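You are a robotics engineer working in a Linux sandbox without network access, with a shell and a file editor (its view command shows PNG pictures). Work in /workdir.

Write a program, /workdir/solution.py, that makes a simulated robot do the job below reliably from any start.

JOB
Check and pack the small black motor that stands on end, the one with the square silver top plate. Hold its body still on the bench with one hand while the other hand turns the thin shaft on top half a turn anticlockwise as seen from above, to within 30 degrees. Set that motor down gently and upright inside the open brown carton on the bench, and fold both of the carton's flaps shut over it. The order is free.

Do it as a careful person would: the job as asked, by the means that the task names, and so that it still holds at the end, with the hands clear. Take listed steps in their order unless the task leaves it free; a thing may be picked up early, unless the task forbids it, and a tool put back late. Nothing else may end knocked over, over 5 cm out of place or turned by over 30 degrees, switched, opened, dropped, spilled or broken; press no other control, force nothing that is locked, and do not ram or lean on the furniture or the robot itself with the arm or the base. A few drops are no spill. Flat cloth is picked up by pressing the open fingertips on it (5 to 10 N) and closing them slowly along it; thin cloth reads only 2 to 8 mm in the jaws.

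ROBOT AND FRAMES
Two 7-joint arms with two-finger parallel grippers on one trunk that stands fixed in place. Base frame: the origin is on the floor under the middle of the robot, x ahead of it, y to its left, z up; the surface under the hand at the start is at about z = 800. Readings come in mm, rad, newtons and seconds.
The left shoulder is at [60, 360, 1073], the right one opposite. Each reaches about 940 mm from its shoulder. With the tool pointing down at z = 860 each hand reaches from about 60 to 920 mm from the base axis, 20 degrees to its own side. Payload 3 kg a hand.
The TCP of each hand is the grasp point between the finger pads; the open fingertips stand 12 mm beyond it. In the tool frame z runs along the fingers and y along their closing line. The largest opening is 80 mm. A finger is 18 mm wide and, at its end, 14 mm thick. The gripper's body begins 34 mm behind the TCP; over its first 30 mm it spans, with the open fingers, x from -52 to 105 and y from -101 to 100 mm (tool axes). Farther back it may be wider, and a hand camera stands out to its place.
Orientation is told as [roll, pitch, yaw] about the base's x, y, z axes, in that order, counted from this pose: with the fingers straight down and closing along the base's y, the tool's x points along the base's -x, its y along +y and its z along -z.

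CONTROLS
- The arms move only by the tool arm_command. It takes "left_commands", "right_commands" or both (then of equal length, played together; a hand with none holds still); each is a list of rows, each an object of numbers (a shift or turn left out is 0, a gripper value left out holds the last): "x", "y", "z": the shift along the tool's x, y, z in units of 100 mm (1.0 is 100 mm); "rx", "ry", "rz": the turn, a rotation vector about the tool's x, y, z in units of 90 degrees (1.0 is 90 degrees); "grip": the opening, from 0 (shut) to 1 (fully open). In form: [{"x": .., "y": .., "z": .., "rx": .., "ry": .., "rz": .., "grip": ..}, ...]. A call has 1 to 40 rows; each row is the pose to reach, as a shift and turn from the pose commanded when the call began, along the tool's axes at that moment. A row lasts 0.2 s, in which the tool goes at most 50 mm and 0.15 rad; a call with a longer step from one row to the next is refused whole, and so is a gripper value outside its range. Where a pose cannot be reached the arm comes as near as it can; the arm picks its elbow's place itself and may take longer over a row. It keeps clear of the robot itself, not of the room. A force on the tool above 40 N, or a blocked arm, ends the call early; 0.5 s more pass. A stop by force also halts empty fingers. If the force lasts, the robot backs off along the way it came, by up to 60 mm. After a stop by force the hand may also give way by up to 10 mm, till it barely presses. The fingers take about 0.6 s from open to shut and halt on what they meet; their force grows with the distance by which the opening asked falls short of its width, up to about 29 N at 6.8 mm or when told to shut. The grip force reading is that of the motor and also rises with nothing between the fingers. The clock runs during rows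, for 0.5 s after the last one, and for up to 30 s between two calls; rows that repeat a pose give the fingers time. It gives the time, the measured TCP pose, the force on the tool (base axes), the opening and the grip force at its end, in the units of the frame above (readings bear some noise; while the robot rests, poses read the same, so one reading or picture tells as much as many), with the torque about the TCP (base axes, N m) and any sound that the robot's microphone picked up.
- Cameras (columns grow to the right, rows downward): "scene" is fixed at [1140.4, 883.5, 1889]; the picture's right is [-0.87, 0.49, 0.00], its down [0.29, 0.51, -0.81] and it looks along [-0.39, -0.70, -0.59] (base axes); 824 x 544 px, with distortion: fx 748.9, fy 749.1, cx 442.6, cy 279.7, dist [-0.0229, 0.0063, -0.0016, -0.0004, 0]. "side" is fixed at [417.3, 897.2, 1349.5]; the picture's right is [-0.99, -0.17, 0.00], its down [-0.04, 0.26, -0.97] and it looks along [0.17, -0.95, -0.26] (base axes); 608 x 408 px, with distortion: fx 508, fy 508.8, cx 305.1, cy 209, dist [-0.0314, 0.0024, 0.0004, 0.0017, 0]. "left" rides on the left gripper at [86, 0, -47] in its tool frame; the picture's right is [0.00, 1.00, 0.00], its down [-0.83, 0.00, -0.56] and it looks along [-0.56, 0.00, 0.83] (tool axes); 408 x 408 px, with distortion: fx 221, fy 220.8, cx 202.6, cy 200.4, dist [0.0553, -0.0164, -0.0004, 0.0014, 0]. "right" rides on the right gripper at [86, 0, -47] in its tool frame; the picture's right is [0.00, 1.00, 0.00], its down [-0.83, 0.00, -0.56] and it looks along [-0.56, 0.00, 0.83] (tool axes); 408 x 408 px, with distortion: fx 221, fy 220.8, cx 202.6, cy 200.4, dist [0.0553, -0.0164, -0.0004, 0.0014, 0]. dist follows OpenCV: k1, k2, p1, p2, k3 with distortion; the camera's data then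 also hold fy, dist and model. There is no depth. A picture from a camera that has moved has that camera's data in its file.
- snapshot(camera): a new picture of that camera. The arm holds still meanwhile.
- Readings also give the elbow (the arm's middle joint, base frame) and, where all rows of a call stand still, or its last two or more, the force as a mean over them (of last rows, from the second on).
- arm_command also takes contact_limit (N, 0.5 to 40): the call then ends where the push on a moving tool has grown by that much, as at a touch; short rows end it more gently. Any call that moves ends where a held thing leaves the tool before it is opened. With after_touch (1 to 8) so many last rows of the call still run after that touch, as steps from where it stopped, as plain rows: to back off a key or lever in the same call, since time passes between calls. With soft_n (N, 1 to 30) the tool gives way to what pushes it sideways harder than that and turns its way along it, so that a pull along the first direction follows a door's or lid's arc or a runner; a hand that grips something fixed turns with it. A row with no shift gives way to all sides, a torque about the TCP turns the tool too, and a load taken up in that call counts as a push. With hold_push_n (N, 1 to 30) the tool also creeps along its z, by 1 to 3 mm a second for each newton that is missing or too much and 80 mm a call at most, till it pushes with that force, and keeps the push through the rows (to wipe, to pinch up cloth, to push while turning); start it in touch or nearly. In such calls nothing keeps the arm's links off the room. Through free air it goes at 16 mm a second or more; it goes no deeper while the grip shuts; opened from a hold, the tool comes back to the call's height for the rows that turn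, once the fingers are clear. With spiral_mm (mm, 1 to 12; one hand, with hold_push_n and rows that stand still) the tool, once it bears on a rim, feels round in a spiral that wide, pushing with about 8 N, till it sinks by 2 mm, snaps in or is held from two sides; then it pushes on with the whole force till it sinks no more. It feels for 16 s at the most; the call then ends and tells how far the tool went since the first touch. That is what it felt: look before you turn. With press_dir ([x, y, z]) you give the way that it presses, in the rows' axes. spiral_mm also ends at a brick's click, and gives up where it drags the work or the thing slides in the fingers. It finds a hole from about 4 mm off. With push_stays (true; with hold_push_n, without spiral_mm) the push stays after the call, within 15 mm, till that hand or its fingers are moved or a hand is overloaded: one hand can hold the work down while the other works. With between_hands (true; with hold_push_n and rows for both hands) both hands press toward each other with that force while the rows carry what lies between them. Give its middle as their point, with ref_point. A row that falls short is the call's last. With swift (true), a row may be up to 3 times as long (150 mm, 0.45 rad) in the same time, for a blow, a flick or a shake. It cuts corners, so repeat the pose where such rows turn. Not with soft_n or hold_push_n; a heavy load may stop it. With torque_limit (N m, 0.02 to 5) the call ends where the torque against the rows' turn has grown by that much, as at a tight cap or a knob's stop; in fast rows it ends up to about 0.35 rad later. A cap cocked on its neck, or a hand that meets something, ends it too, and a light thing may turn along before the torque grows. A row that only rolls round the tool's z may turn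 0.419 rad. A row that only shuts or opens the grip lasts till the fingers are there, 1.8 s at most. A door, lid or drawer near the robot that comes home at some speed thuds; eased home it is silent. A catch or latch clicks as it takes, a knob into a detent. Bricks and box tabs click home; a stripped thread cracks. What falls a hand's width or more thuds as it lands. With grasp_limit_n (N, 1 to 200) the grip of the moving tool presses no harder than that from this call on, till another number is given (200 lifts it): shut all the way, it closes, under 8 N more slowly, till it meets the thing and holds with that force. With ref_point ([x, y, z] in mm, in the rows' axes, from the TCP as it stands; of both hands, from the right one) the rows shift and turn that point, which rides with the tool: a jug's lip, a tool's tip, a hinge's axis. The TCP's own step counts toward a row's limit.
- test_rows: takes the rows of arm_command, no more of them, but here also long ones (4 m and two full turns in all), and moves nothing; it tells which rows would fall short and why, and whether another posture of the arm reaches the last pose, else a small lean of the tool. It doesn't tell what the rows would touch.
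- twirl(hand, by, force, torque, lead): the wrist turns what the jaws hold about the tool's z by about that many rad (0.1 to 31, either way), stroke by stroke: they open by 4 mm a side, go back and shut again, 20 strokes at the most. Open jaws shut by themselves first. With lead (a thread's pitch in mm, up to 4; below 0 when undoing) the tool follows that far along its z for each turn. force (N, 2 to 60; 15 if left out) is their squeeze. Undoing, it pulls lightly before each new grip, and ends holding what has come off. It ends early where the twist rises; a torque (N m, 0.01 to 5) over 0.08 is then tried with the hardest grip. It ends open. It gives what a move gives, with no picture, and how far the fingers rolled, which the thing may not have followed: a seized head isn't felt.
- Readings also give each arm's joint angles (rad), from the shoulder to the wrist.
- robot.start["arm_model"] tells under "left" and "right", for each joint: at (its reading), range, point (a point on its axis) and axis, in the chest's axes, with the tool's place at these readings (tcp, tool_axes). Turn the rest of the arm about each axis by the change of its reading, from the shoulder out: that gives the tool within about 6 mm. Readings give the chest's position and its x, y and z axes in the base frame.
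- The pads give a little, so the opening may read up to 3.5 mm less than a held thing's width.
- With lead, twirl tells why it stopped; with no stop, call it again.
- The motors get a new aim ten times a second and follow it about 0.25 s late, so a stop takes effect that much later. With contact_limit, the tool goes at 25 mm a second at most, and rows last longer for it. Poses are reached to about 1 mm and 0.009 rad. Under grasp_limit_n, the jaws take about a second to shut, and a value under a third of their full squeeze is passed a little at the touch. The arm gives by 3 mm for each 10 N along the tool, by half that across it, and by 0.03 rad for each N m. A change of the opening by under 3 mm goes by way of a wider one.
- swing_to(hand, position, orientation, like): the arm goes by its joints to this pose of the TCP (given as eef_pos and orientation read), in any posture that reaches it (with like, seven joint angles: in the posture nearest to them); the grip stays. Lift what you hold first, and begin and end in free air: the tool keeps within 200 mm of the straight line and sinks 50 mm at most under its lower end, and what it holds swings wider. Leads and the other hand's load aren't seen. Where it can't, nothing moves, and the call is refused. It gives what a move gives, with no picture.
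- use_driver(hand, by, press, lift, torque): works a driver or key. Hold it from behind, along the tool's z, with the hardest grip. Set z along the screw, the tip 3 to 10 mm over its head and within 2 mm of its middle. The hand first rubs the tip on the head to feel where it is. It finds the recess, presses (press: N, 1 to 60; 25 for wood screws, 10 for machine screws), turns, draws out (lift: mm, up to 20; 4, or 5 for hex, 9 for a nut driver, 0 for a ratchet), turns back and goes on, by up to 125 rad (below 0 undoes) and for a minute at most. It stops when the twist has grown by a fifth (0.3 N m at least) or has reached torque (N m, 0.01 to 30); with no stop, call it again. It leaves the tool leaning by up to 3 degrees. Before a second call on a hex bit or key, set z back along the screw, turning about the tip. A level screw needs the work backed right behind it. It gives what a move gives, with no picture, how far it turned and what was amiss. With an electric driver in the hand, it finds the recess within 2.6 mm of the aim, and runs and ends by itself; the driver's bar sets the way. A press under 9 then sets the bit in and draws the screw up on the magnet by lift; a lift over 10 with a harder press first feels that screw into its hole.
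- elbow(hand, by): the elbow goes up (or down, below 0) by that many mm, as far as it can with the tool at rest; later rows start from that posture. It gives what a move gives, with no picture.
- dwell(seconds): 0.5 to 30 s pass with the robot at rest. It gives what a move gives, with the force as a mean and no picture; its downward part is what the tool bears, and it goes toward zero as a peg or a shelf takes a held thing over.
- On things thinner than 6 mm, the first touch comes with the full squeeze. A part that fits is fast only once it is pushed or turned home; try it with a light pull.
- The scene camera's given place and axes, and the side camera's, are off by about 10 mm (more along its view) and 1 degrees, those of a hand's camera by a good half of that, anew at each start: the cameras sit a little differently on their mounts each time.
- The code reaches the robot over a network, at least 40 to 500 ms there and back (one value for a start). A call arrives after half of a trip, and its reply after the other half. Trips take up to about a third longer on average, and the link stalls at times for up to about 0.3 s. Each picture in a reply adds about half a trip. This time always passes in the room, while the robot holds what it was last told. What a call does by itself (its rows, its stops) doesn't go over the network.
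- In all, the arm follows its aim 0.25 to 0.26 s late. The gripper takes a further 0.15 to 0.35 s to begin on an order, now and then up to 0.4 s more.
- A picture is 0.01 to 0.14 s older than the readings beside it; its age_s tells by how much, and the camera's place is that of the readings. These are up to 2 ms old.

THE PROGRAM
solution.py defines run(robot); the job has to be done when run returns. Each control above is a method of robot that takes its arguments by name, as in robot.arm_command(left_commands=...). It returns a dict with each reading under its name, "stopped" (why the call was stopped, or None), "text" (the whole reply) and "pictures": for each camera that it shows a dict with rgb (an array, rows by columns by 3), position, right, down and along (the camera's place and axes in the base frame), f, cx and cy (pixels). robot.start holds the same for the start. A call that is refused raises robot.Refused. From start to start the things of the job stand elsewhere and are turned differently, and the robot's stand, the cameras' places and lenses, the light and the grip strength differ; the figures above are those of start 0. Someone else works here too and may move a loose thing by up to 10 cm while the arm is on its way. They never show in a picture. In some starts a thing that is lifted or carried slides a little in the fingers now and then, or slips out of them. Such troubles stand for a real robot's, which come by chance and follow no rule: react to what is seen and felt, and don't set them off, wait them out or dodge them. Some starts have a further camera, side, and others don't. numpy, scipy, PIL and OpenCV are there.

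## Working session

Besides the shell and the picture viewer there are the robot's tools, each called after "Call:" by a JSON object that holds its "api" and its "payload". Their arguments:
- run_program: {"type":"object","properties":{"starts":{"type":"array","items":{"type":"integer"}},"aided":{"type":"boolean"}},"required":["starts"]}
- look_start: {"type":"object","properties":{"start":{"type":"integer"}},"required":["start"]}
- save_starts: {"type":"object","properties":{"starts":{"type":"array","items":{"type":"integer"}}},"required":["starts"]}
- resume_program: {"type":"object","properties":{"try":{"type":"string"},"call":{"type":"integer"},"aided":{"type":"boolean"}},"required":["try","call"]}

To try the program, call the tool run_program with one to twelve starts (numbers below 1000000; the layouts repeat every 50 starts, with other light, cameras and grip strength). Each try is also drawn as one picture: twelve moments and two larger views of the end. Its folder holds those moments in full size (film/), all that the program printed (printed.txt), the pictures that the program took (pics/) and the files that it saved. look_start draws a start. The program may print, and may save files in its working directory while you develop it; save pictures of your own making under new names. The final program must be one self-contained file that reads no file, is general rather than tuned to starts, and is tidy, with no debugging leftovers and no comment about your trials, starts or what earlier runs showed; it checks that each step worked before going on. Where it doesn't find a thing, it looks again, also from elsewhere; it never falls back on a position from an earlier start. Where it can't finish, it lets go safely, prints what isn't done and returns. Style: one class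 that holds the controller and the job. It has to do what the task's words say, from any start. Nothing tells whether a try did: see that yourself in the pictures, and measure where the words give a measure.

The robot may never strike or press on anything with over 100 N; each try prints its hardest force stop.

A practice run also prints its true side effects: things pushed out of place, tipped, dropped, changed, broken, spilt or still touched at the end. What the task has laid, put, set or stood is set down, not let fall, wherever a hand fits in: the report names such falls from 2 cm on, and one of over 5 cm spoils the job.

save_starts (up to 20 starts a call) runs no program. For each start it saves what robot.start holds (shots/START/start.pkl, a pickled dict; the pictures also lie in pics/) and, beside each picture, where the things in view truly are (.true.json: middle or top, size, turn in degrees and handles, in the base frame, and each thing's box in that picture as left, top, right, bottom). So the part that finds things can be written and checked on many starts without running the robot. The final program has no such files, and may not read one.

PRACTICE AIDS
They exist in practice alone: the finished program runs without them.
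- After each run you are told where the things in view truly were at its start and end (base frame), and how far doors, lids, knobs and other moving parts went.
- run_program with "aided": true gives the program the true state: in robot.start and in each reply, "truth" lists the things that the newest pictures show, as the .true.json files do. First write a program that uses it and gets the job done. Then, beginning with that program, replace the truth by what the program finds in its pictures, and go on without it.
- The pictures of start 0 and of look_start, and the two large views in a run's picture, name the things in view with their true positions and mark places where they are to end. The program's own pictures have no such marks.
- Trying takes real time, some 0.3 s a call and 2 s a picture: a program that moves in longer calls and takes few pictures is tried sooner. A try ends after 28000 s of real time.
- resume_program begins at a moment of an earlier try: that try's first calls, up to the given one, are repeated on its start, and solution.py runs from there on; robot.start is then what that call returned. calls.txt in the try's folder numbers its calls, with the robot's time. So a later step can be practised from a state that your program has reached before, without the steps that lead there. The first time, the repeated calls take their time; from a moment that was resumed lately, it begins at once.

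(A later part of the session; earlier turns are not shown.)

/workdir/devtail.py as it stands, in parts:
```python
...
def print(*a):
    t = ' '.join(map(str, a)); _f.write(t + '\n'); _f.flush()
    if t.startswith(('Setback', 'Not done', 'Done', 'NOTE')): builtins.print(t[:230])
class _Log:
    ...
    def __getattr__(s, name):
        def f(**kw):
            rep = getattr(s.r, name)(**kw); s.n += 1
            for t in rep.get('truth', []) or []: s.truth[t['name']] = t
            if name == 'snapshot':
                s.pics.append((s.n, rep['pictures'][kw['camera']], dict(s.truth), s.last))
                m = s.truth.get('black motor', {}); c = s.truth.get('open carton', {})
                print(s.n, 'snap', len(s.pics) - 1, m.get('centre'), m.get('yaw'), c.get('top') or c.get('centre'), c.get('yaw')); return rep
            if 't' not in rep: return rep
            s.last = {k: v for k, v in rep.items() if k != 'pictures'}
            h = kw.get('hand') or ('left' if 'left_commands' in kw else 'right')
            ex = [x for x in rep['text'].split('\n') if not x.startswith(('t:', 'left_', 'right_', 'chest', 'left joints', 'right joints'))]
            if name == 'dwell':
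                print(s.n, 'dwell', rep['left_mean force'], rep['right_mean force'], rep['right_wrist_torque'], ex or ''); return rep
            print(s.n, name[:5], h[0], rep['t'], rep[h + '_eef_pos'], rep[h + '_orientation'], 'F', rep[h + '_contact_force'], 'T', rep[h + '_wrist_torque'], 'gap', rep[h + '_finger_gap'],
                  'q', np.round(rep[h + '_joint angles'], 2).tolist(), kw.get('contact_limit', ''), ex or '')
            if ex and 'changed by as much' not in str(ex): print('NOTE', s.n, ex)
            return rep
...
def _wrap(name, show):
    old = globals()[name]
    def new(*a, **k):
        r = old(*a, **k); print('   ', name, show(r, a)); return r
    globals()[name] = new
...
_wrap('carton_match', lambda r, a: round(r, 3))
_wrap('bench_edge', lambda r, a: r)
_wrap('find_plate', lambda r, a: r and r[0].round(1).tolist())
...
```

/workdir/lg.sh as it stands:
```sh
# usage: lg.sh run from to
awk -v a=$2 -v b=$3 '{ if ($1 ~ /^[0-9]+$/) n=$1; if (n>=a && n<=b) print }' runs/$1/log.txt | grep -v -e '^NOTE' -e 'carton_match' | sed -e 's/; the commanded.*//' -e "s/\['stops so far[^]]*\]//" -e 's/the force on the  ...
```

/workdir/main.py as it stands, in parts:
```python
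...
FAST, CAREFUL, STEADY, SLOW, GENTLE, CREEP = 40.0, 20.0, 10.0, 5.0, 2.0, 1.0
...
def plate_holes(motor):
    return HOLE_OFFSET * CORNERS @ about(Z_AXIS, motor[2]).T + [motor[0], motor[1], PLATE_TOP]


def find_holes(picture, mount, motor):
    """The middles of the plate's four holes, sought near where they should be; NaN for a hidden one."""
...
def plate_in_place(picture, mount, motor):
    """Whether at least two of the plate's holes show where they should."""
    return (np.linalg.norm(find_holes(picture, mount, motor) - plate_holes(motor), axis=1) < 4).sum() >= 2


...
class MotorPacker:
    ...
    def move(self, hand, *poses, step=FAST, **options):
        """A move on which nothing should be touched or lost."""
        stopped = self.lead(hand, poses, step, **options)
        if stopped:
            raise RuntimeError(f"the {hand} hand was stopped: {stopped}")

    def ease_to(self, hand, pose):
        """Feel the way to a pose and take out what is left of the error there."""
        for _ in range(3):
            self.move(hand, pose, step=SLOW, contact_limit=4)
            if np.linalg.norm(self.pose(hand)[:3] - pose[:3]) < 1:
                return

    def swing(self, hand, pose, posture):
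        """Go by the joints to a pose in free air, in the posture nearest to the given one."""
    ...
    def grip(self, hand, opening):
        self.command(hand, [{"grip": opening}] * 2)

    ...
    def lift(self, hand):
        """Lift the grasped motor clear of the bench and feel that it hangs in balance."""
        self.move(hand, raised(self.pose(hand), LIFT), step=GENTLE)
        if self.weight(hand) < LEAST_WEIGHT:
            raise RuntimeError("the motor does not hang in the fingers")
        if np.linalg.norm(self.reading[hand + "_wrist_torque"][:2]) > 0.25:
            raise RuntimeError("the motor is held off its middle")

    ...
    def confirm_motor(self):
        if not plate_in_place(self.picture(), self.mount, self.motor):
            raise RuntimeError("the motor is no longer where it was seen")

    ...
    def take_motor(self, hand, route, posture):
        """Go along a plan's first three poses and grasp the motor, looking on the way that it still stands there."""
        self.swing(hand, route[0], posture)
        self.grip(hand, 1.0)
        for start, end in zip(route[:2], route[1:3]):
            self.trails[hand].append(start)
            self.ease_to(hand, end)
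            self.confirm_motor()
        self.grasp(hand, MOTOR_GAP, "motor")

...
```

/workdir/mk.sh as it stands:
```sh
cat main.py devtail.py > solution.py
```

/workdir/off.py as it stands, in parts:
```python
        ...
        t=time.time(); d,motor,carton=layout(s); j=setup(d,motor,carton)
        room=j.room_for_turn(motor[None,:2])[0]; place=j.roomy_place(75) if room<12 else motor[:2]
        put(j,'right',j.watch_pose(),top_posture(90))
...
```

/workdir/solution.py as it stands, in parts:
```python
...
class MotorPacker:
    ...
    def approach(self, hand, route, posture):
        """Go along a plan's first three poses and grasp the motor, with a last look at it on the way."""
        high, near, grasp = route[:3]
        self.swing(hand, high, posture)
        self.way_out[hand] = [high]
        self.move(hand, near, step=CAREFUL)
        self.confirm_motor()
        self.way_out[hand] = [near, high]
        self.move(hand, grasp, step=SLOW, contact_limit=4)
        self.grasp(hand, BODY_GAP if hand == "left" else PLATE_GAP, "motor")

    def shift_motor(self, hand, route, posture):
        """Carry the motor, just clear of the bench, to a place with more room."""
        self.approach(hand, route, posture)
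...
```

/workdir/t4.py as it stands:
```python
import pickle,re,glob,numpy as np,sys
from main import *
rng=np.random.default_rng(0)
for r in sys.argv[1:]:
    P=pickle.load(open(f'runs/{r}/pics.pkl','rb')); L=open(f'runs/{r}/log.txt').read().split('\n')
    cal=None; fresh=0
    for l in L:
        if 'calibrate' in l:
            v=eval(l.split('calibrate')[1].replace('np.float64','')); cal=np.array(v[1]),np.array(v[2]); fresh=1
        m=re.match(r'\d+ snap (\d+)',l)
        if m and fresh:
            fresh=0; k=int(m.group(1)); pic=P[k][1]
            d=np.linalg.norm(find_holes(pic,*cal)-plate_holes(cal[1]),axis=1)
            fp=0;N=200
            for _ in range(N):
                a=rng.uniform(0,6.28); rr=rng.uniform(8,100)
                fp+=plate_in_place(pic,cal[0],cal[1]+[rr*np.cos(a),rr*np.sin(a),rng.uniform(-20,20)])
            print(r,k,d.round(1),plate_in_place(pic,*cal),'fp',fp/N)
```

```bash
cd /workdir && python3 - <<'EOF'
s=open('main.py').read()
s=s.replace('''    """Whether at least two of the plate's holes show where they should."""
    return (np.linalg.norm(find_holes(picture, mount, motor) - plate_holes(motor), axis=1) < 4).sum() >= 2''','''    """Whether at least three of the plate's holes show where they should."""
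    return (np.linalg.norm(find_holes(picture, mount, motor) - plate_holes(motor), axis=1) < 2.8).sum() >= 3''')
s=s.replace('''        self.swing(hand, route[0], posture)
        self.grip(hand, 1.0)
        for start, end in zip(route[:2], route[1:3]):
            self.trails[hand].append(start)
            self.ease_to(hand, end)
            self.confirm_motor()
        self.grasp''','''        high, near, grasp = route[:3]
        self.swing(hand, high, posture)
        self.grip(hand, 1.0)
        self.trails[hand] = [high]
        self.move(hand, near, step=SLOW, contact_limit=6)
        self.confirm_motor()
        self.trails[hand].append(near)
        self.ease_to(hand, grasp)
        if hand == "left":
            self.confirm_motor()
        self.grasp''').replace('[:2]) > 0.25:','[:2]) > 0.18:')
open('main.py','w').write(s)
s=open('devtail.py').read()
s=s.replace("if ex and 'changed by as much' not in str(ex): print('NOTE', s.n, ex)","ex = [x for x in ex if 'stops so far' not in x]\n            if ex and 'changed by as much' not in str(ex): print('NOTE', s.n, ex)")
s=s.replace("_wrap('bench_edge'","_wrap('plate_in_place', lambda r, a: (r, np.linalg.norm(find_holes(*a) - plate_holes(a[2]), axis=1).round(1).tolist()))\n_wrap('bench_edge'")
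open('devtail.py','w').write(s)
s=open('off.py').read()
s=s.replace("if room<12 else","if room<=12 else")
open('off.py','w').write(s)
EOF
python3 t4.py 013_start16 013_start38 013_start4 | awk '{print $NF}' | tr '\n' ' '; nproc; time (seq 0 39 | xargs -P 4 -n 10 python3 off.py | sort -n)
```

```text
0.0 0.005 0.0 0.0 0.0 0.0 0.0 0.0 0.0 0.0 0.0 0.0 0.0 0.0 0.0 2
0 room 35 shift [0. 0.] side [42:35 0:38 10:45] -26.0 pack [37:24 35:25 36:32] (array([ -4., -16.]), np.float64(112.0)) fold [1:6 3:25 42:35] fold [1:6 0:19 3:25] 8.6
1 room -14 shift [ -4. -40.] side [42:35 30:49 20:57] -22.0 pack [37:25 4:29 11:32] (array([130., -12.]), np.float64(114.0)) fold [1:6 3:25 42:35] fold [1:6 0:19 3:25] 7.7
2 room 26 shift [0. 0.] side [42:35 30:36 20:37] -33.0 pack [37:25 45:35 10:36] (array([166., -21.]), np.float64(113.0)) fold [1:6 3:25 42:35] fold [1:6 0:19 3:25] 7.6
3 room 15 shift [0. 0.] side [42:35 10:38 1:38] -40.0 pack [37:25 1:31 41:32] (array([154.,  -8.]), np.float64(124.0)) fold [1:6 3:25 42:35] fold [1:6 0:19 3:25] 8.0
4 room 35 shift [0. 0.] side [42:35 10:65 17:72] -13.0 pack [28:15 17:16 27:16] (array([ 44., -22.]), np.float64(105.0)) fold [1:6 3:25 42:35] fold [1:6 0:19 3:25] 8.3
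5 room 35 shift [0. 0.] side [42:35 30:42 22:51] -22.0 pack [37:24 27:32 28:33] (array([ 97., -15.]), np.float64(118.0)) fold [1:6 3:25 42:35] fold [1:6 0:19 3:25] 8.5
6 room 35 shift [0. 0.] side [42:35 30:36 20:41] -24.0 pack [37:24 25:34 45:35] (array([105., -17.]), np.float64(116.0)) fold [1:6 3:25 42:35] fold [1:6 0:19 3:25] 9.1
7 room 35 shift [0. 0.] side [1:22 42:35 3:35] -46.0 pack [17:15 28:15 27:17] (array([ 72., -21.]), np.float64(104.0)) fold [1:6 3:25 42:35] fold [1:6 0:19 3:25] 8.4
8 room 13 shift [0. 0.] side [42:35 30:67 17:78] -14.0 pack [37:25 45:35 0:35] (array([ 87., -18.]), np.float64(113.0)) fold [1:6 3:25 42:35] fold [1:6 0:19 3:25] 8.6
9 room 35 shift [0. 0.] side [42:35 30:39 20:52] -15.0 pack [37:24 27:33 17:34] (array([ 86., -20.]), np.float64(118.0)) fold [1:6 3:25 42:35] fold [1:6 0:19 3:25] 8.1
10 room 35 shift [0. 0.] side [42:35 30:39 20:50] -19.0 pack [37:25 10:30 28:31] (array([ 79., -17.]), np.float64(106.0)) fold [1:6 3:25 42:35] fold [1:6 0:19 3:25] 8.6
11 room 35 shift [0. 0.] side [42:35 1:38 3:49] -46.0 pack [37:24 17:26 27:30] (array([130., -16.]), np.float64(118.0)) fold [1:6 3:25 42:35] fold [1:6 0:19 3:25] 7.3
12 room 17 shift [0. 0.] side [42:35 1:38 10:41] -47.0 pack [37:24 1:27 35:33] (array([168., -10.]), np.float64(111.0)) fold [1:6 3:25 42:35] fold [1:6 0:19 3:25] 7.4
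13 room 35 shift [0. 0.] side [42:35 20:40 30:49] -33.0 pack [37:25 28:31 29:35] (array([ 95., -12.]), np.float64(119.0)) fold [1:6 3:25 42:35] fold [1:6 0:19 3:25] 8.1
14 room 35 shift [0. 0.] side [42:35 30:49 10:53] -23.0 pack [37:25 28:29 10:30] (array([ 47., -16.]), np.float64(103.0)) fold [1:6 3:25 42:35] fold [1:6 0:19 3:25] 8.0
15 room -28 shift [-52. -64.] side [42:35 0:35 30:37] -23.0 pack [37:24 11:28 28:29] (array([181.,  -5.]), np.float64(124.0)) fold [1:6 3:25 42:35] fold [1:6 0:19 3:25] 8.9
16 room 35 shift [0. 0.] side [1:18 3:31 10:33] -50.0 pack [35:14 36:20 37:20] (array([ 90., -13.]), np.float64(125.0)) fold [1:6 3:25 42:35] fold [1:6 0:19 3:25] 8.7
17 room -28 shift [-28. -64.] side [42:35 30:58 17:69] -18.0 pack [37:25 10:34 45:35] (array([115., -21.]), np.float64(112.0)) fold [1:6 3:25 42:35] fold [1:6 0:19 3:25] 9.0
18 room 15 shift [0. 0.] side [42:35 30:43 20:57] -18.0 pack [37:25 35:30 4:32] (array([127.,  -6.]), np.float64(123.0)) fold [1:6 3:25 42:35] fold [1:6 0:19 3:25] 8.7
19 room -32 shift [-64. -76.] side [42:35 30:47 1:52] -14.0 pack [37:24 26:35 45:35] (array([ 66., -18.]), np.float64(115.0)) fold [1:6 3:25 42:35] fold [1:6 0:19 3:25] 8.4
20 room 30 shift [0. 0.] side [42:35 15:37 20:37] -29.0 pack [37:25 41:30 28:33] (array([76., -6.]), np.float64(138.0)) fold [1:6 3:25 42:35] fold [1:6 0:19 3:25] 8.3
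21 room 16 shift [0. 0.] side [42:35 30:71 17:75] -9.0 pack [37:25 10:34 45:35] (array([ 65., -22.]), np.float64(113.0)) fold [1:6 3:25 42:35] fold [1:6 0:19 3:25] 7.2
22 room 35 shift [0. 0.] side [42:35 30:41 10:45] -14.0 pack [37:25 0:27 11:31] (array([118.,  -8.]), np.float64(114.0)) fold [1:6 3:25 42:35] fold [1:6 0:19 3:25] 6.7
23 room 2 shift [ -4. -28.] side [42:35 17:68 30:88] -8.0 pack [28:14 17:15 27:16] (array([ 80., -22.]), np.float64(103.0)) fold [1:6 3:25 42:35] fold [1:6 0:19 3:25] 8.6
24 room -2 shift [-16. -28.] side [42:35 30:44 20:56] -11.0 pack [37:24 41:29 45:35] (array([ 89., -10.]), np.float64(117.0)) fold [1:6 3:25 42:35] fold [1:6 0:19 3:25] 8.4
25 room -31 shift [-40. -76.] side [42:35 30:56 17:66] -17.0 pack [37:24 45:35 28:35] (array([106., -17.]), np.float64(116.0)) fold [1:6 3:25 42:35] fold [1:6 0:19 3:25] 8.9
26 room 31 shift [0. 0.] side [42:35 30:42 15:48] -11.0 pack [37:25 45:35 27:40] (array([189.,  -7.]), np.float64(131.0)) fold [1:6 3:25 42:35] fold [1:6 0:19 3:25] 8.5
27 room 35 shift [0. 0.] side [42:35 30:37 20:48] -24.0 pack [37:25 45:35 11:35] (array([155., -16.]), np.float64(123.0)) fold [1:6 3:25 42:35] fold [1:6 0:19 3:25] 8.5
28 room 35 shift [0. 0.] side [42:35 20:37 30:38] -25.0 pack [37:24 26:33 27:34] (array([183., -18.]), np.float64(119.0)) fold [1:6 3:25 42:35] fold [1:6 0:19 3:25] 8.3
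29 room 13 shift [0. 0.] side [42:35 30:36 10:36] -36.0 pack [37:25 28:34 45:35] (array([174., -14.]), np.float64(129.0)) fold [1:6 3:25 42:35] fold [1:6 0:19 3:25] 8.4
30 room 31 shift [0. 0.] side [1:23 42:35 30:35] -51.0 pack [35:14 36:20 37:20] (array([ 93., -16.]), np.float64(123.0)) fold [1:6 3:25 42:35] fold [1:6 0:19 3:25] 7.2
31 room 35 shift [0. 0.] side [42:35 10:35 1:38] -34.0 pack [37:24 17:29 27:30] (array([149., -16.]), np.float64(120.0)) fold [1:6 3:25 42:35] fold [1:6 0:19 3:25] 7.2
32 room 5 shift [ -4. -28.] side [42:35 17:66 30:67] -21.0 pack [37:25 25:30 27:30] (array([118., -22.]), np.float64(105.0)) fold [1:6 3:25 42:35] fold [1:6 0:19 3:25] 7.8
33 room 35 shift [0. 0.] side [42:35 39:35 1:38] -45.0 pack [37:24 27:30 28:31] (array([ 35., -19.]), np.float64(115.0)) fold [1:6 3:25 42:35] fold [1:6 0:19 3:25] 8.2
34 room 2 shift [-28. -16.] side [42:35 20:37 15:37] -29.0 pack [37:24 28:32 41:34] (array([64., -3.]), np.float64(130.0)) fold [1:6 3:25 42:35] fold [1:6 0:19 3:25] 8.9
35 room 27 shift [0. 0.] side [42:35 20:36 15:37] -41.0 pack [37:24 28:31 27:32] (array([155., -10.]), np.float64(115.0)) fold [1:6 3:25 42:35] fold [1:6 0:19 3:25] 8.3
36 room 35 shift [0. 0.] side [42:35 30:55 10:61] -23.0 pack [37:25 45:35 17:38] (array([ 99., -17.]), np.float64(123.0)) fold [1:6 3:25 42:35] fold [1:6 0:19 3:25] 8.4
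37 room 4 shift [ -4. -28.] side [42:35 30:54 17:67] -9.0 pack [37:25 22:29 27:35] (array([101., -20.]), np.float64(116.0)) fold [1:6 3:25 42:35] fold [1:6 0:19 3:25] 9.1
38 room 3 shift [-28.  -4.] side [42:35 30:53 1:62] -5.0 pack [37:25 27:32 45:35] (array([63., -5.]), np.float64(121.0)) fold [1:6 3:25 42:35] fold [1:6 0:19 3:25] 8.5
39 room 27 shift [0. 0.] side [42:35 30:41 15:44] -13.0 pack [37:25 4:32 41:33] (array([108., -21.]), np.float64(106.0)) fold [1:6 3:25 42:35] fold [1:6 0:19 3:25] 8.6
real	1m24.127s
user	2m39.159s
sys	0m5.342s
```

```bash
cd /workdir && sh mk.sh
```

```text
(no output)
```

Call:
{"api": "run_program", "payload": {"starts": [4,19,33,38,16,15], "aided": true}}

```text
start 4: the program ran to its end; ended at 547 s after 207 calls; force stops 0; side effects: none; picture: runs/016_start4/film.png
truly, at the start (base frame, mm): black motor middle [487.0, -221.0, 862.0], turned 134.0 degrees; black motor shaft middle [487.0, -221.0, 940.0], turned to 0.0 degrees (shut 0.0, open 360.0); open carton top [820.0, 80.0, 804.0], turned 78.0 degrees; open carton back flap middle [637.0, 119.0, 1066.0], turned to 120.1 degrees (shut 0.0, open 190.0); open carton front flap middle [955.0, 51.0, 1075.0], turned to 80.0 degrees (shut 0.0, open 190.0)
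truly, at the end (base frame, mm): black motor middle [778.0, 18.0, 866.0], turned 101.0 degrees; black motor shaft middle [778.0, 18.0, 944.0], turned to 188.8 degrees (shut 0.0, open 360.0); open carton back flap middle [746.0, 96.0, 1002.0], turned to -0.0 degrees (shut 0.0, open 190.0); open carton front flap middle [894.0, 64.0, 1002.0], turned to -0.0 degrees (shut 0.0, open 190.0)
truly, parts that move: black motor shaft turns from 0 (shut) to 360 (open) degrees: 0 at the start, 0 to 188.8 on the way, 188.8 at the end; open carton back flap turns from 0 (shut) to 190 (open) degrees: 120.1 at the start, -0 to 120.3 on the way, -0 at the end; open carton front flap turns from 0 (shut) to 190 (open) degrees: 80 at the start, -0 to 80 on the way, -0 at the end
Setback: the motor is no longer where it was seen.
Done: the shaft is turned, the motor stands in the carton and the flaps are shut.

start 19: the program ran to its end; ended at 594 s after 257 calls; force stops 0; side effects: none; picture: runs/016_start19/film.png
truly, at the start (base frame, mm): black motor middle [505.0, -159.0, 862.0], turned -114.0 degrees; black motor shaft middle [505.0, -159.0, 940.0], turned to 0.0 degrees (shut 0.0, open 360.0); open carton top [770.0, 30.0, 804.0], turned 78.0 degrees; open carton back flap middle [587.0, 69.0, 1066.0], turned to 120.1 degrees (shut 0.0, open 190.0); open carton front flap middle [905.0, 1.0, 1075.0], turned to 80.0 degrees (shut 0.0, open 190.0)
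truly, at the end (base frame, mm): black motor middle [728.0, 0.0, 866.0], turned -48.0 degrees; black motor shaft middle [728.0, 0.0, 944.0], turned to 180.4 degrees (shut 0.0, open 360.0); open carton top [770.0, 30.0, 804.0], turned 78.0 degrees; open carton back flap middle [696.0, 46.0, 1002.0], turned to -0.0 degrees (shut 0.0, open 190.0); open carton front flap middle [844.0, 14.0, 1002.0], turned to -0.0 degrees (shut 0.0, open 190.0)
truly, parts that move: black motor shaft turns from 0 (shut) to 360 (open) degrees: 0 at the start, -0.2 to 180.4 on the way, 180.4 at the end; open carton back flap turns from 0 (shut) to 190 (open) degrees: 120.1 at the start, -0 to 120.2 on the way, -0 at the end; open carton front flap turns from 0 (shut) to 190 (open) degrees: 80 at the start, -0 to 80 on the way, -0 at the end
Setback: the left hand was stopped: stopped in row 24 (left hand): the force on the tool changed by as much as was asked; the commanded pose now lies on the row's line, as far along as the tool got.
Done: the shaft is turned, the motor stands in the carton and the flaps are shut.

start 33: the program ran to its end; ended at 476 s after 180 calls; force stops 0; side effects: none; picture: runs/016_start33/film.png
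truly, at the start (base frame, mm): black motor middle [447.0, -397.0, 862.0], turned 35.0 degrees; black motor shaft middle [447.0, -397.0, 940.0], turned to 0.0 degrees (shut 0.0, open 360.0); open carton top [820.0, -20.0, 804.0], turned 78.0 degrees; open carton back flap middle [637.0, 19.0, 1066.0], turned to 120.1 degrees (shut 0.0, open 190.0); open carton front flap middle [955.0, -49.0, 1075.0], turned to 80.0 degrees (shut 0.0, open 190.0); brake motor middle [673.0, -338.0, 849.0], turned -1.0 degrees; brake motor middle [680.0, -446.0, 849.0], turned -3.0 degrees
truly, at the end (base frame, mm): black motor middle [795.0, -63.0, 866.0], turned 105.0 degrees; black motor shaft middle [795.0, -63.0, 944.0], turned to 178.6 degrees (shut 0.0, open 360.0); open carton back flap middle [746.0, -4.0, 1002.0], turned to -0.0 degrees (shut 0.0, open 190.0); open carton front flap middle [894.0, -36.0, 1002.0], turned to -0.0 degrees (shut 0.0, open 190.0)
truly, parts that move: black motor shaft turns from 0 (shut) to 360 (open) degrees: 0 at the start, -0.7 to 178.6 on the way, 178.6 at the end; open carton back flap turns from 0 (shut) to 190 (open) degrees: 120.1 at the start, -0 to 120.3 on the way, -0 at the end; open carton front flap turns from 0 (shut) to 190 (open) degrees: 80 at the start, -0 to 80 on the way, -0 at the end
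Done: the shaft is turned, the motor stands in the carton and the flaps are shut.

start 38: the program ran to its end; ended at 502 s after 228 calls; force stops 0; side effects: none; picture: runs/016_start38/film.png
truly, at the start (base frame, mm): black motor middle [374.0, -130.0, 862.0], turned 63.0 degrees; black motor shaft middle [374.0, -130.0, 940.0], turned to 0.0 degrees (shut 0.0, open 360.0); open carton top [670.0, 130.0, 804.0], turned 78.0 degrees; open carton back flap middle [487.0, 169.0, 1066.0], turned to 120.1 degrees (shut 0.0, open 190.0); open carton front flap middle [805.0, 101.0, 1075.0], turned to 80.0 degrees (shut 0.0, open 190.0)
truly, at the end (base frame, mm): black motor middle [661.0, 115.0, 866.0], turned 112.0 degrees; open carton top [670.0, 130.0, 804.0], turned 78.0 degrees; open carton back flap middle [596.0, 146.0, 1002.0], turned to -0.0 degrees (shut 0.0, open 190.0); open carton front flap middle [744.0, 114.0, 1002.0], turned to -0.0 degrees (shut 0.0, open 190.0); brake motor middle [530.0, -296.0, 849.0], turned -3.0 degrees; brake motor middle [341.0, -370.0, 849.0], turned -180.0 degrees
truly, parts that move: black motor shaft turns from 0 (shut) to 360 (open) degrees: 0 at the start, -3.8 to 175.1 on the way, 175 at the end; open carton back flap turns from 0 (shut) to 190 (open) degrees: 120.1 at the start, -0 to 120.3 on the way, -0 at the end; open carton front flap turns from 0 (shut) to 190 (open) degrees: 80 at the start, -0 to 80 on the way, -0 at the end
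Done: the shaft is turned, the motor stands in the carton and the flaps are shut.

start 16: the program ran to its end; ended at 463 s after 211 calls; force stops 0; side effects: none; picture: runs/016_start16/film.png
truly, at the start (base frame, mm): black motor middle [439.0, -370.0, 862.0], turned 90.0 degrees; black motor shaft middle [439.0, -370.0, 940.0], turned to 0.0 degrees (shut 0.0, open 360.0); open carton top [770.0, 30.0, 804.0], turned 78.0 degrees; open carton back flap middle [587.0, 69.0, 1066.0], turned to 120.1 degrees (shut 0.0, open 190.0); open carton front flap middle [905.0, 1.0, 1075.0], turned to 80.0 degrees (shut 0.0, open 190.0)
truly, at the end (base frame, mm): black motor middle [740.0, -23.0, 866.0], turned 126.0 degrees; black motor shaft middle [740.0, -23.0, 944.0], turned to 182.5 degrees (shut 0.0, open 360.0); open carton top [770.0, 30.0, 804.0], turned 78.0 degrees; open carton back flap middle [696.0, 46.0, 1002.0], turned to -0.0 degrees (shut 0.0, open 190.0); open carton front flap middle [844.0, 14.0, 1002.0], turned to -0.0 degrees (shut 0.0, open 190.0)
truly, parts that move: black motor shaft turns from 0 (shut) to 360 (open) degrees: 0 at the start, 0 to 182.5 on the way, 182.5 at the end; open carton back flap turns from 0 (shut) to 190 (open) degrees: 120.1 at the start, -0 to 120.3 on the way, -0 at the end; open carton front flap turns from 0 (shut) to 190 (open) degrees: 80 at the start, -0 to 80 on the way, -0 at the end
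Setback: the motor is not between the fingers.
Done: the shaft is turned, the motor stands in the carton and the flaps are shut.

start 15: the program ran to its end; ended at 678 s after 278 calls; force stops 0; side effects: none; picture: runs/016_start15/film.png
truly, at the start (base frame, mm): black motor middle [466.0, -237.0, 862.0], turned -179.0 degrees; black motor shaft middle [466.0, -237.0, 940.0], turned to 0.0 degrees (shut 0.0, open 360.0); open carton top [720.0, -20.0, 804.0], turned 78.0 degrees; open carton back flap middle [537.0, 19.0, 1066.0], turned to 120.1 degrees (shut 0.0, open 190.0); open carton front flap middle [855.0, -49.0, 1075.0], turned to 80.0 degrees (shut 0.0, open 190.0); brake motor middle [573.0, -338.0, 849.0], turned -1.0 degrees
truly, at the end (base frame, mm): black motor middle [687.0, -16.0, 866.0], turned 128.0 degrees; black motor shaft middle [687.0, -16.0, 944.0], turned to 173.9 degrees (shut 0.0, open 360.0); open carton top [720.0, -20.0, 804.0], turned 78.0 degrees; open carton back flap middle [646.0, -4.0, 1002.0], turned to -0.0 degrees (shut 0.0, open 190.0); open carton front flap middle [794.0, -36.0, 1002.0], turned to -0.0 degrees (shut 0.0, open 190.0)
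truly, parts that move: black motor shaft turns from 0 (shut) to 360 (open) degrees: 0 at the start, -6.6 to 173.9 on the way, 173.9 at the end; open carton back flap turns from 0 (shut) to 190 (open) degrees: 120.1 at the start, -0 to 120.3 on the way, -0 at the end; open carton front flap turns from 0 (shut) to 190 (open) degrees: 80 at the start, -0 to 80 on the way, -0 at the end
Setback: the right hand was stopped: stopped in row 17 (right hand): the force on the tool changed by as much as was asked; the commanded pose now lies on the row's line, as far along as the tool got.
Setback: the pictures disagree on where the motor stands.
Done: the shaft is turned, the motor stands in the carton and the flaps are shut.
```

```bash
cd /workdir && ls runs && for r in 4 19 16 15; do echo "== $r"; grep -n -B7 -A4 '^Setback' runs/016_start$r/log.txt | grep -v carton_match | sed -e 's/; the commanded.*//' -e 's/, / /g' | cut -c1-210; done
```

```text
003_start0
004_start0
005_start0
006_start0
007_start5
008_start5
009_start19
009_start4
010_start50
010_start66
010_start83
010_start88
010_start89
011_start0
012_start0
013_start16
013_start19
013_start3
013_start33
013_start38
013_start4
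014_start4
015_start19
016_start15
016_start16
016_start19
016_start33
016_start38
016_start4
== 4
47-28 swing l 67.8 [396.4 -200.7 1222.0] [-0.012 1.398 2.901] F [-0.3 0.5 0.4] T [0.01 0.0 -0.01] gap 79.7 q [0.74 0.01 0.48 2.01 -1.68 0.98 -1.14]  
48-29 arm_c l 69.2 [396.7 -200.2 1222.2] [-0.012 1.398 2.901] F [-0.5 0.0 0.2] T [0.05 0.0 -0.02] gap 79.7 q [0.74 0.01 0.48 2.01 -1.68 0.98 -1.14]  
49-30 arm_c l 77.6 [403.0 -201.9 1044.5] [-0.011 1.398 2.902] F [-0.1 0.3 0.2] T [-0.01 0.0 -0.02] gap 79.7 q [0.83 0.28 0.42 2.11 -1.93 1.13 -0.78] 6 
50-31 arm_c l 86.0 [408.2 -204.7 866.7] [0.04 1.4 2.943] F [0.0 -0.1 -0.3] T [0.05 0.0 0.0] gap 79.7 q [0.91 0.67 0.34 2.02 -2.13 1.3 -0.52] 6 
51-32 dwell [-0.22 -0.01 0.16] [-0.03 -0.08 -0.02] [-0.02 -0.02 0.0] 
52-33 snap 7 [503.0 -276.0 862.0] 126.0 [820.0 80.0 804.0] 78.0
53-    plate_in_place (np.False_ [nan nan nan nan])
54:Setback: the motor is no longer where it was seen.
55-34 arm_c l 92.9 [398.9 -200.5 1222.0] [-0.011 1.39 2.901] F [-0.7 0.8 0.1] T [-0.02 -0.04 -0.04] gap 79.7 q [0.8 0.01 0.41 2.01 -1.67 0.97 -1.15]  
56-35 swing l 96.2 [560.1 350.7 1350.2] [0.002 1.398 -2.533] F [-0.1 1.4 0.1] T [-0.01 0.0 -0.02] gap 79.7 q [-0.5 -0.68 0.46 2.36 -1.2 0.42 -1.58]  
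57-36 arm_c r 97.5 [527.7 -370.8 1221.7] [-0.004 -0.005 1.571] F [-0.4 -0.2 -0.4] T [0.0 0.03 -0.02] gap 79.9 q [0.13 -0.3 -0.13 2.0 -0.03 1.43 -1.56]  
58-37 swing r 100.3 [400.1 -250.6 1330.1] [-0.002 0.592 3.142] F [-0.4 0.0 0.5] T [0.0 0.03 0.02] gap 79.9 q [0.26 -0.91 0.09 2.37 -0.13 1.12 -2.78]  
== 19
45-27 arm_c r 55.3 [545.9 -311.0 1222.7] [-0.003 -0.003 1.567] F [0.5 0.4 -0.1] T [-0.02 0.02 0.01] gap 79.9 q [0.22 -0.23 -0.11 1.94 -0.02 1.43 -1.45]  
46-28 arm_c r 56.4 [545.0 -309.7 1221.8] [-0.004 -0.003 1.569] F [-0.9 -0.2 0.3] T [0.05 0.0 0.01] gap 79.9 q [0.22 -0.24 -0.11 1.94 -0.02 1.43 -1.44]  
47-    plan left 1.0 s [(42 35) (30 49) (0 59) (1 64) (22 67)] [[387.0 -128.0 1222.0 165.0 80.0] [428.0 -139.0 867.0 165.0 80.0] [500.0 -158.0 857.0 165.0 80.0] [436.0 -234.0 857.0 165.0 80.0] [364.0 -215.0 867
48-29 swing l 61.0 [386.6 -128.3 1222.1] [0.009 1.395 2.89] F [0.3 -0.5 -0.1] T [-0.01 0.02 0.0] gap 80.0 q [0.96 -0.22 0.19 2.25 -1.71 0.86 -1.1]  
49-30 arm_c l 62.1 [387.3 -128.4 1222.2] [0.009 1.395 2.89] F [0.7 -0.8 0.4] T [-0.01 0.0 0.05] gap 80.0 q [0.95 -0.21 0.19 2.25 -1.71 0.86 -1.1]  
50-31 arm_c l 70.2 [406.3 -134.5 1044.0] [0.007 1.395 2.888] F [-0.2 0.3 0.3] T [0.02 -0.01 0.0] gap 80.0 q [0.93 0.1 0.22 2.32 -2.0 1.01 -0.67] 6 
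51-32 arm_c l 75.8 [422.4 -137.3 936.0] [-0.002 1.395 2.88] F [-0.3 0.2 0.5] T [0.02 -0.01 0.0] gap 80.0 q [0.97 0.36 0.18 2.26 -2.13 1.13 -0.48] 6 ["stopped in row 24 (left hand): the force on the tool changed
52:Setback: the left hand was stopped: stopped in row 24 (left hand): the force on the tool changed by as much as was asked
53-33 arm_c l 79.7 [387.1 -129.4 1223.2] [-0.011 1.401 2.871] F [0.0 -1.0 0.3] T [0.03 0.02 0.0] gap 80.0 q [0.94 -0.21 0.21 2.25 -1.71 0.86 -1.09]  
54-34 swing l 82.9 [560.3 349.9 1349.8] [0.007 1.396 -2.525] F [0.5 -1.1 -0.9] T [0.0 -0.03 0.0] gap 80.0 q [-0.5 -0.68 0.46 2.36 -1.2 0.43 -1.58]  
55-35 arm_c r 84.0 [544.9 -310.5 1221.4] [-0.004 -0.003 1.569] F [-0.2 -0.9 0.7] T [-0.01 -0.04 -0.01] gap 79.9 q [0.22 -0.24 -0.11 1.94 -0.02 1.43 -1.45]  
56-36 swing r 86.6 [399.9 -249.9 1330.3] [-0.002 0.593 -3.138] F [0.1 0.8 0.4] T [0.01 0.0 0.01] gap 79.9 q [0.27 -0.91 0.09 2.37 -0.13 1.12 -2.79]  
== 16
124-80 dwell [-0.06 0.12 0.1] [-0.31 -0.22 0.22] [-0.04 0.01 0.02] 
125-81 snap 16 [439.0 -369.0 862.0] 90.0 [770.0 30.0 804.0] 78.0
126-    plate_in_place (np.True_ [1.0 1.0 0.9 1.1])
127-82 arm_c r 189.4 [439.1 -368.6 922.9] [0.003 -0.19 1.578] F [-0.5 0.4 -0.5] T [-0.01 0.03 -0.01] gap 80.2 q [-0.08 -0.22 0.01 2.76 0.32 0.65 -1.91] 4 
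128-83 arm_c r 190.4 [438.4 -369.5 921.8] [0.003 -0.19 1.578] F [0.3 0.0 0.0] T [-0.07 0.0 0.0] gap 80.2 q [-0.08 -0.22 0.01 2.76 0.32 0.65 -1.91] 4 
129-84 arm_c r 191.4 [439.9 -369.2 922.1] [-0.009 -0.19 1.581] F [-0.3 -1.0 -0.3] T [-0.01 -0.01 0.02] gap 80.2 q [-0.08 -0.22 0.01 2.76 0.33 0.64 -1.92] 4 
130-85 arm_c r 193.0 [439.9 -369.2 922.1] [-0.009 -0.19 1.581] F [-0.6 -0.7 -0.3] T [-0.02 0.06 0.0] gap 0.1 q [-0.08 -0.22 0.01 2.76 0.33 0.64 -1.92]  
131:Setback: the motor is not between the fingers.
132-86 arm_c r 194.8 [438.8 -369.1 1012.0] [0.004 -0.19 1.578] F [0.6 -0.1 -0.5] T [0.03 0.01 -0.02] gap 0.1 q [-0.14 -0.43 0.04 2.67 0.26 0.94 -1.83]  
133-87 arm_c r 197.8 [440.0 -368.1 1221.1] [-0.001 -0.188 1.578] F [0.2 0.0 0.9] T [-0.01 -0.01 -0.02] gap 0.1 q [-0.15 -0.55 0.02 2.23 0.2 1.49 -1.73]  
134-88 arm_c r 199.5 [440.1 -368.3 1221.0] [-0.001 -0.188 1.578] F [0.4 -0.6 -0.7] T [0.03 -0.04 0.01] gap 80.1 q [-0.15 -0.55 0.02 2.23 0.2 1.49 -1.73]  
135-89 swing r 201.7 [400.0 -250.3 1330.2] [0.002 0.59 -3.142] F [-0.5 0.2 -0.1] T [0.0 0.0 0.02] gap 80.1 q [0.27 -0.91 0.09 2.37 -0.13 1.13 -2.78]  
== 15
190-125 arm_c r 306.7 [401.8 -301.6 1222.3] [0.0 -0.171 1.59] F [-0.5 0.0 -0.5] T [-0.01 0.02 0.03] gap 79.9 q [-0.16 -0.69 0.16 2.31 0.27 1.52 -1.64]  
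191-126 arm_c r 312.2 [401.7 -301.3 1115.3] [0.0 -0.171 1.59] F [-0.1 0.7 0.2] T [0.02 0.01 0.01] gap 79.9 q [-0.15 -0.69 0.2 2.58 0.31 1.26 -1.69] 6 
192-127 arm_c r 317.5 [401.0 -300.6 1011.3] [0.002 -0.171 1.583] F [-0.4 0.6 0.0] T [-0.02 -0.04 -0.02] gap 79.9 q [-0.13 -0.58 0.24 2.78 0.38 0.95 -1.74] 6 
193-128 dwell [0.17 -0.12 0.07] [-0.23 -0.09 -0.01] [0.02 -0.01 -0.02] 
194-129 snap 25 [401.0 -301.0 862.0] -179.0 [720.0 -20.0 900.0] 78.0
195-    plate_in_place (np.True_ [0.6 0.7 0.6 0.4])
196-130 arm_c r 323.7 [402.3 -301.3 935.8] [0.0 -0.18 1.585] F [0.0 -0.9 0.5] T [-0.02 -0.01 0.02] gap 79.8 q [-0.09 -0.39 0.24 2.86 0.44 0.68 -1.8] 4 ["stopped in row 17 (right hand): the force on the tool cha
197:Setback: the right hand was stopped: stopped in row 17 (right hand): the force on the tool changed by as much as was asked
198-131 arm_c r 325.5 [402.2 -302.0 1011.1] [0.0 -0.173 1.592] F [0.1 -0.8 -0.2] T [0.02 -0.03 0.01] gap 79.9 q [-0.11 -0.57 0.21 2.78 0.36 0.95 -1.73]  
199-132 arm_c r 328.8 [399.8 -300.8 1221.0] [0.0 -0.173 1.592] F [0.3 -0.1 0.6] T [0.04 0.0 0.01] gap 79.9 q [-0.14 -0.69 0.15 2.32 0.27 1.52 -1.63]  
200-133 arm_c r 330.1 [399.8 -300.9 1221.1] [0.0 -0.173 1.592] F [-0.7 -0.2 -1.0] T [0.0 0.04 -0.04] gap 79.9 q [-0.14 -0.69 0.15 2.32 0.27 1.52 -1.63]  
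201-134 swing r 332.6 [399.6 -250.5 1329.8] [0.0 0.597 -3.136] F [-0.6 0.2 0.0] T [-0.02 -0.02 0.02] gap 79.9 q [0.27 -0.92 0.08 2.38 -0.13 1.12 -2.78]  
--
229-    find_plate None
230-    find_plate [381.0 -259.1 2.5]
231-    find_plate [380.7 -259.0 2.7]
232-    find_plate [381.0 -259.2 2.5]
233-    find_plate [380.9 -259.2 2.4]
234-    find_plate [380.8 -259.3 2.5]
235-    calibrate (6 [-0.99 5.13 -3.62 0.37 0.3 0.13] [380.8 -259.2 2.6] np.float64(1.12))
236:Setback: the pictures disagree on where the motor stands.
237-156 arm_c r 373.2 [380.6 -258.8 1221.6] [-0.002 0.0 -1.575] F [-0.7 0.3 0.1] T [0.03 0.0 0.02] gap 79.9 q [-0.66 -0.92 0.6 2.29 0.47 1.67 1.36]  
238-157 swing r 379.9 [399.7 -250.7 1330.2] [0.003 0.595 -3.138] F [-0.2 0.3 -0.3] T [-0.02 0.01 -0.01] gap 79.9 q [0.27 -0.92 0.08 2.37 -0.14 1.12 -2.78]  
239-158 dwell [-0.16 -0.54 0.08] [0.1 0.14 0.04] [-0.02 -0.01 -0.01] 
240-159 snap 33 [380.0 -259.0 862.0] -178.0 [720.0 -20.0 804.0] 78.0
```

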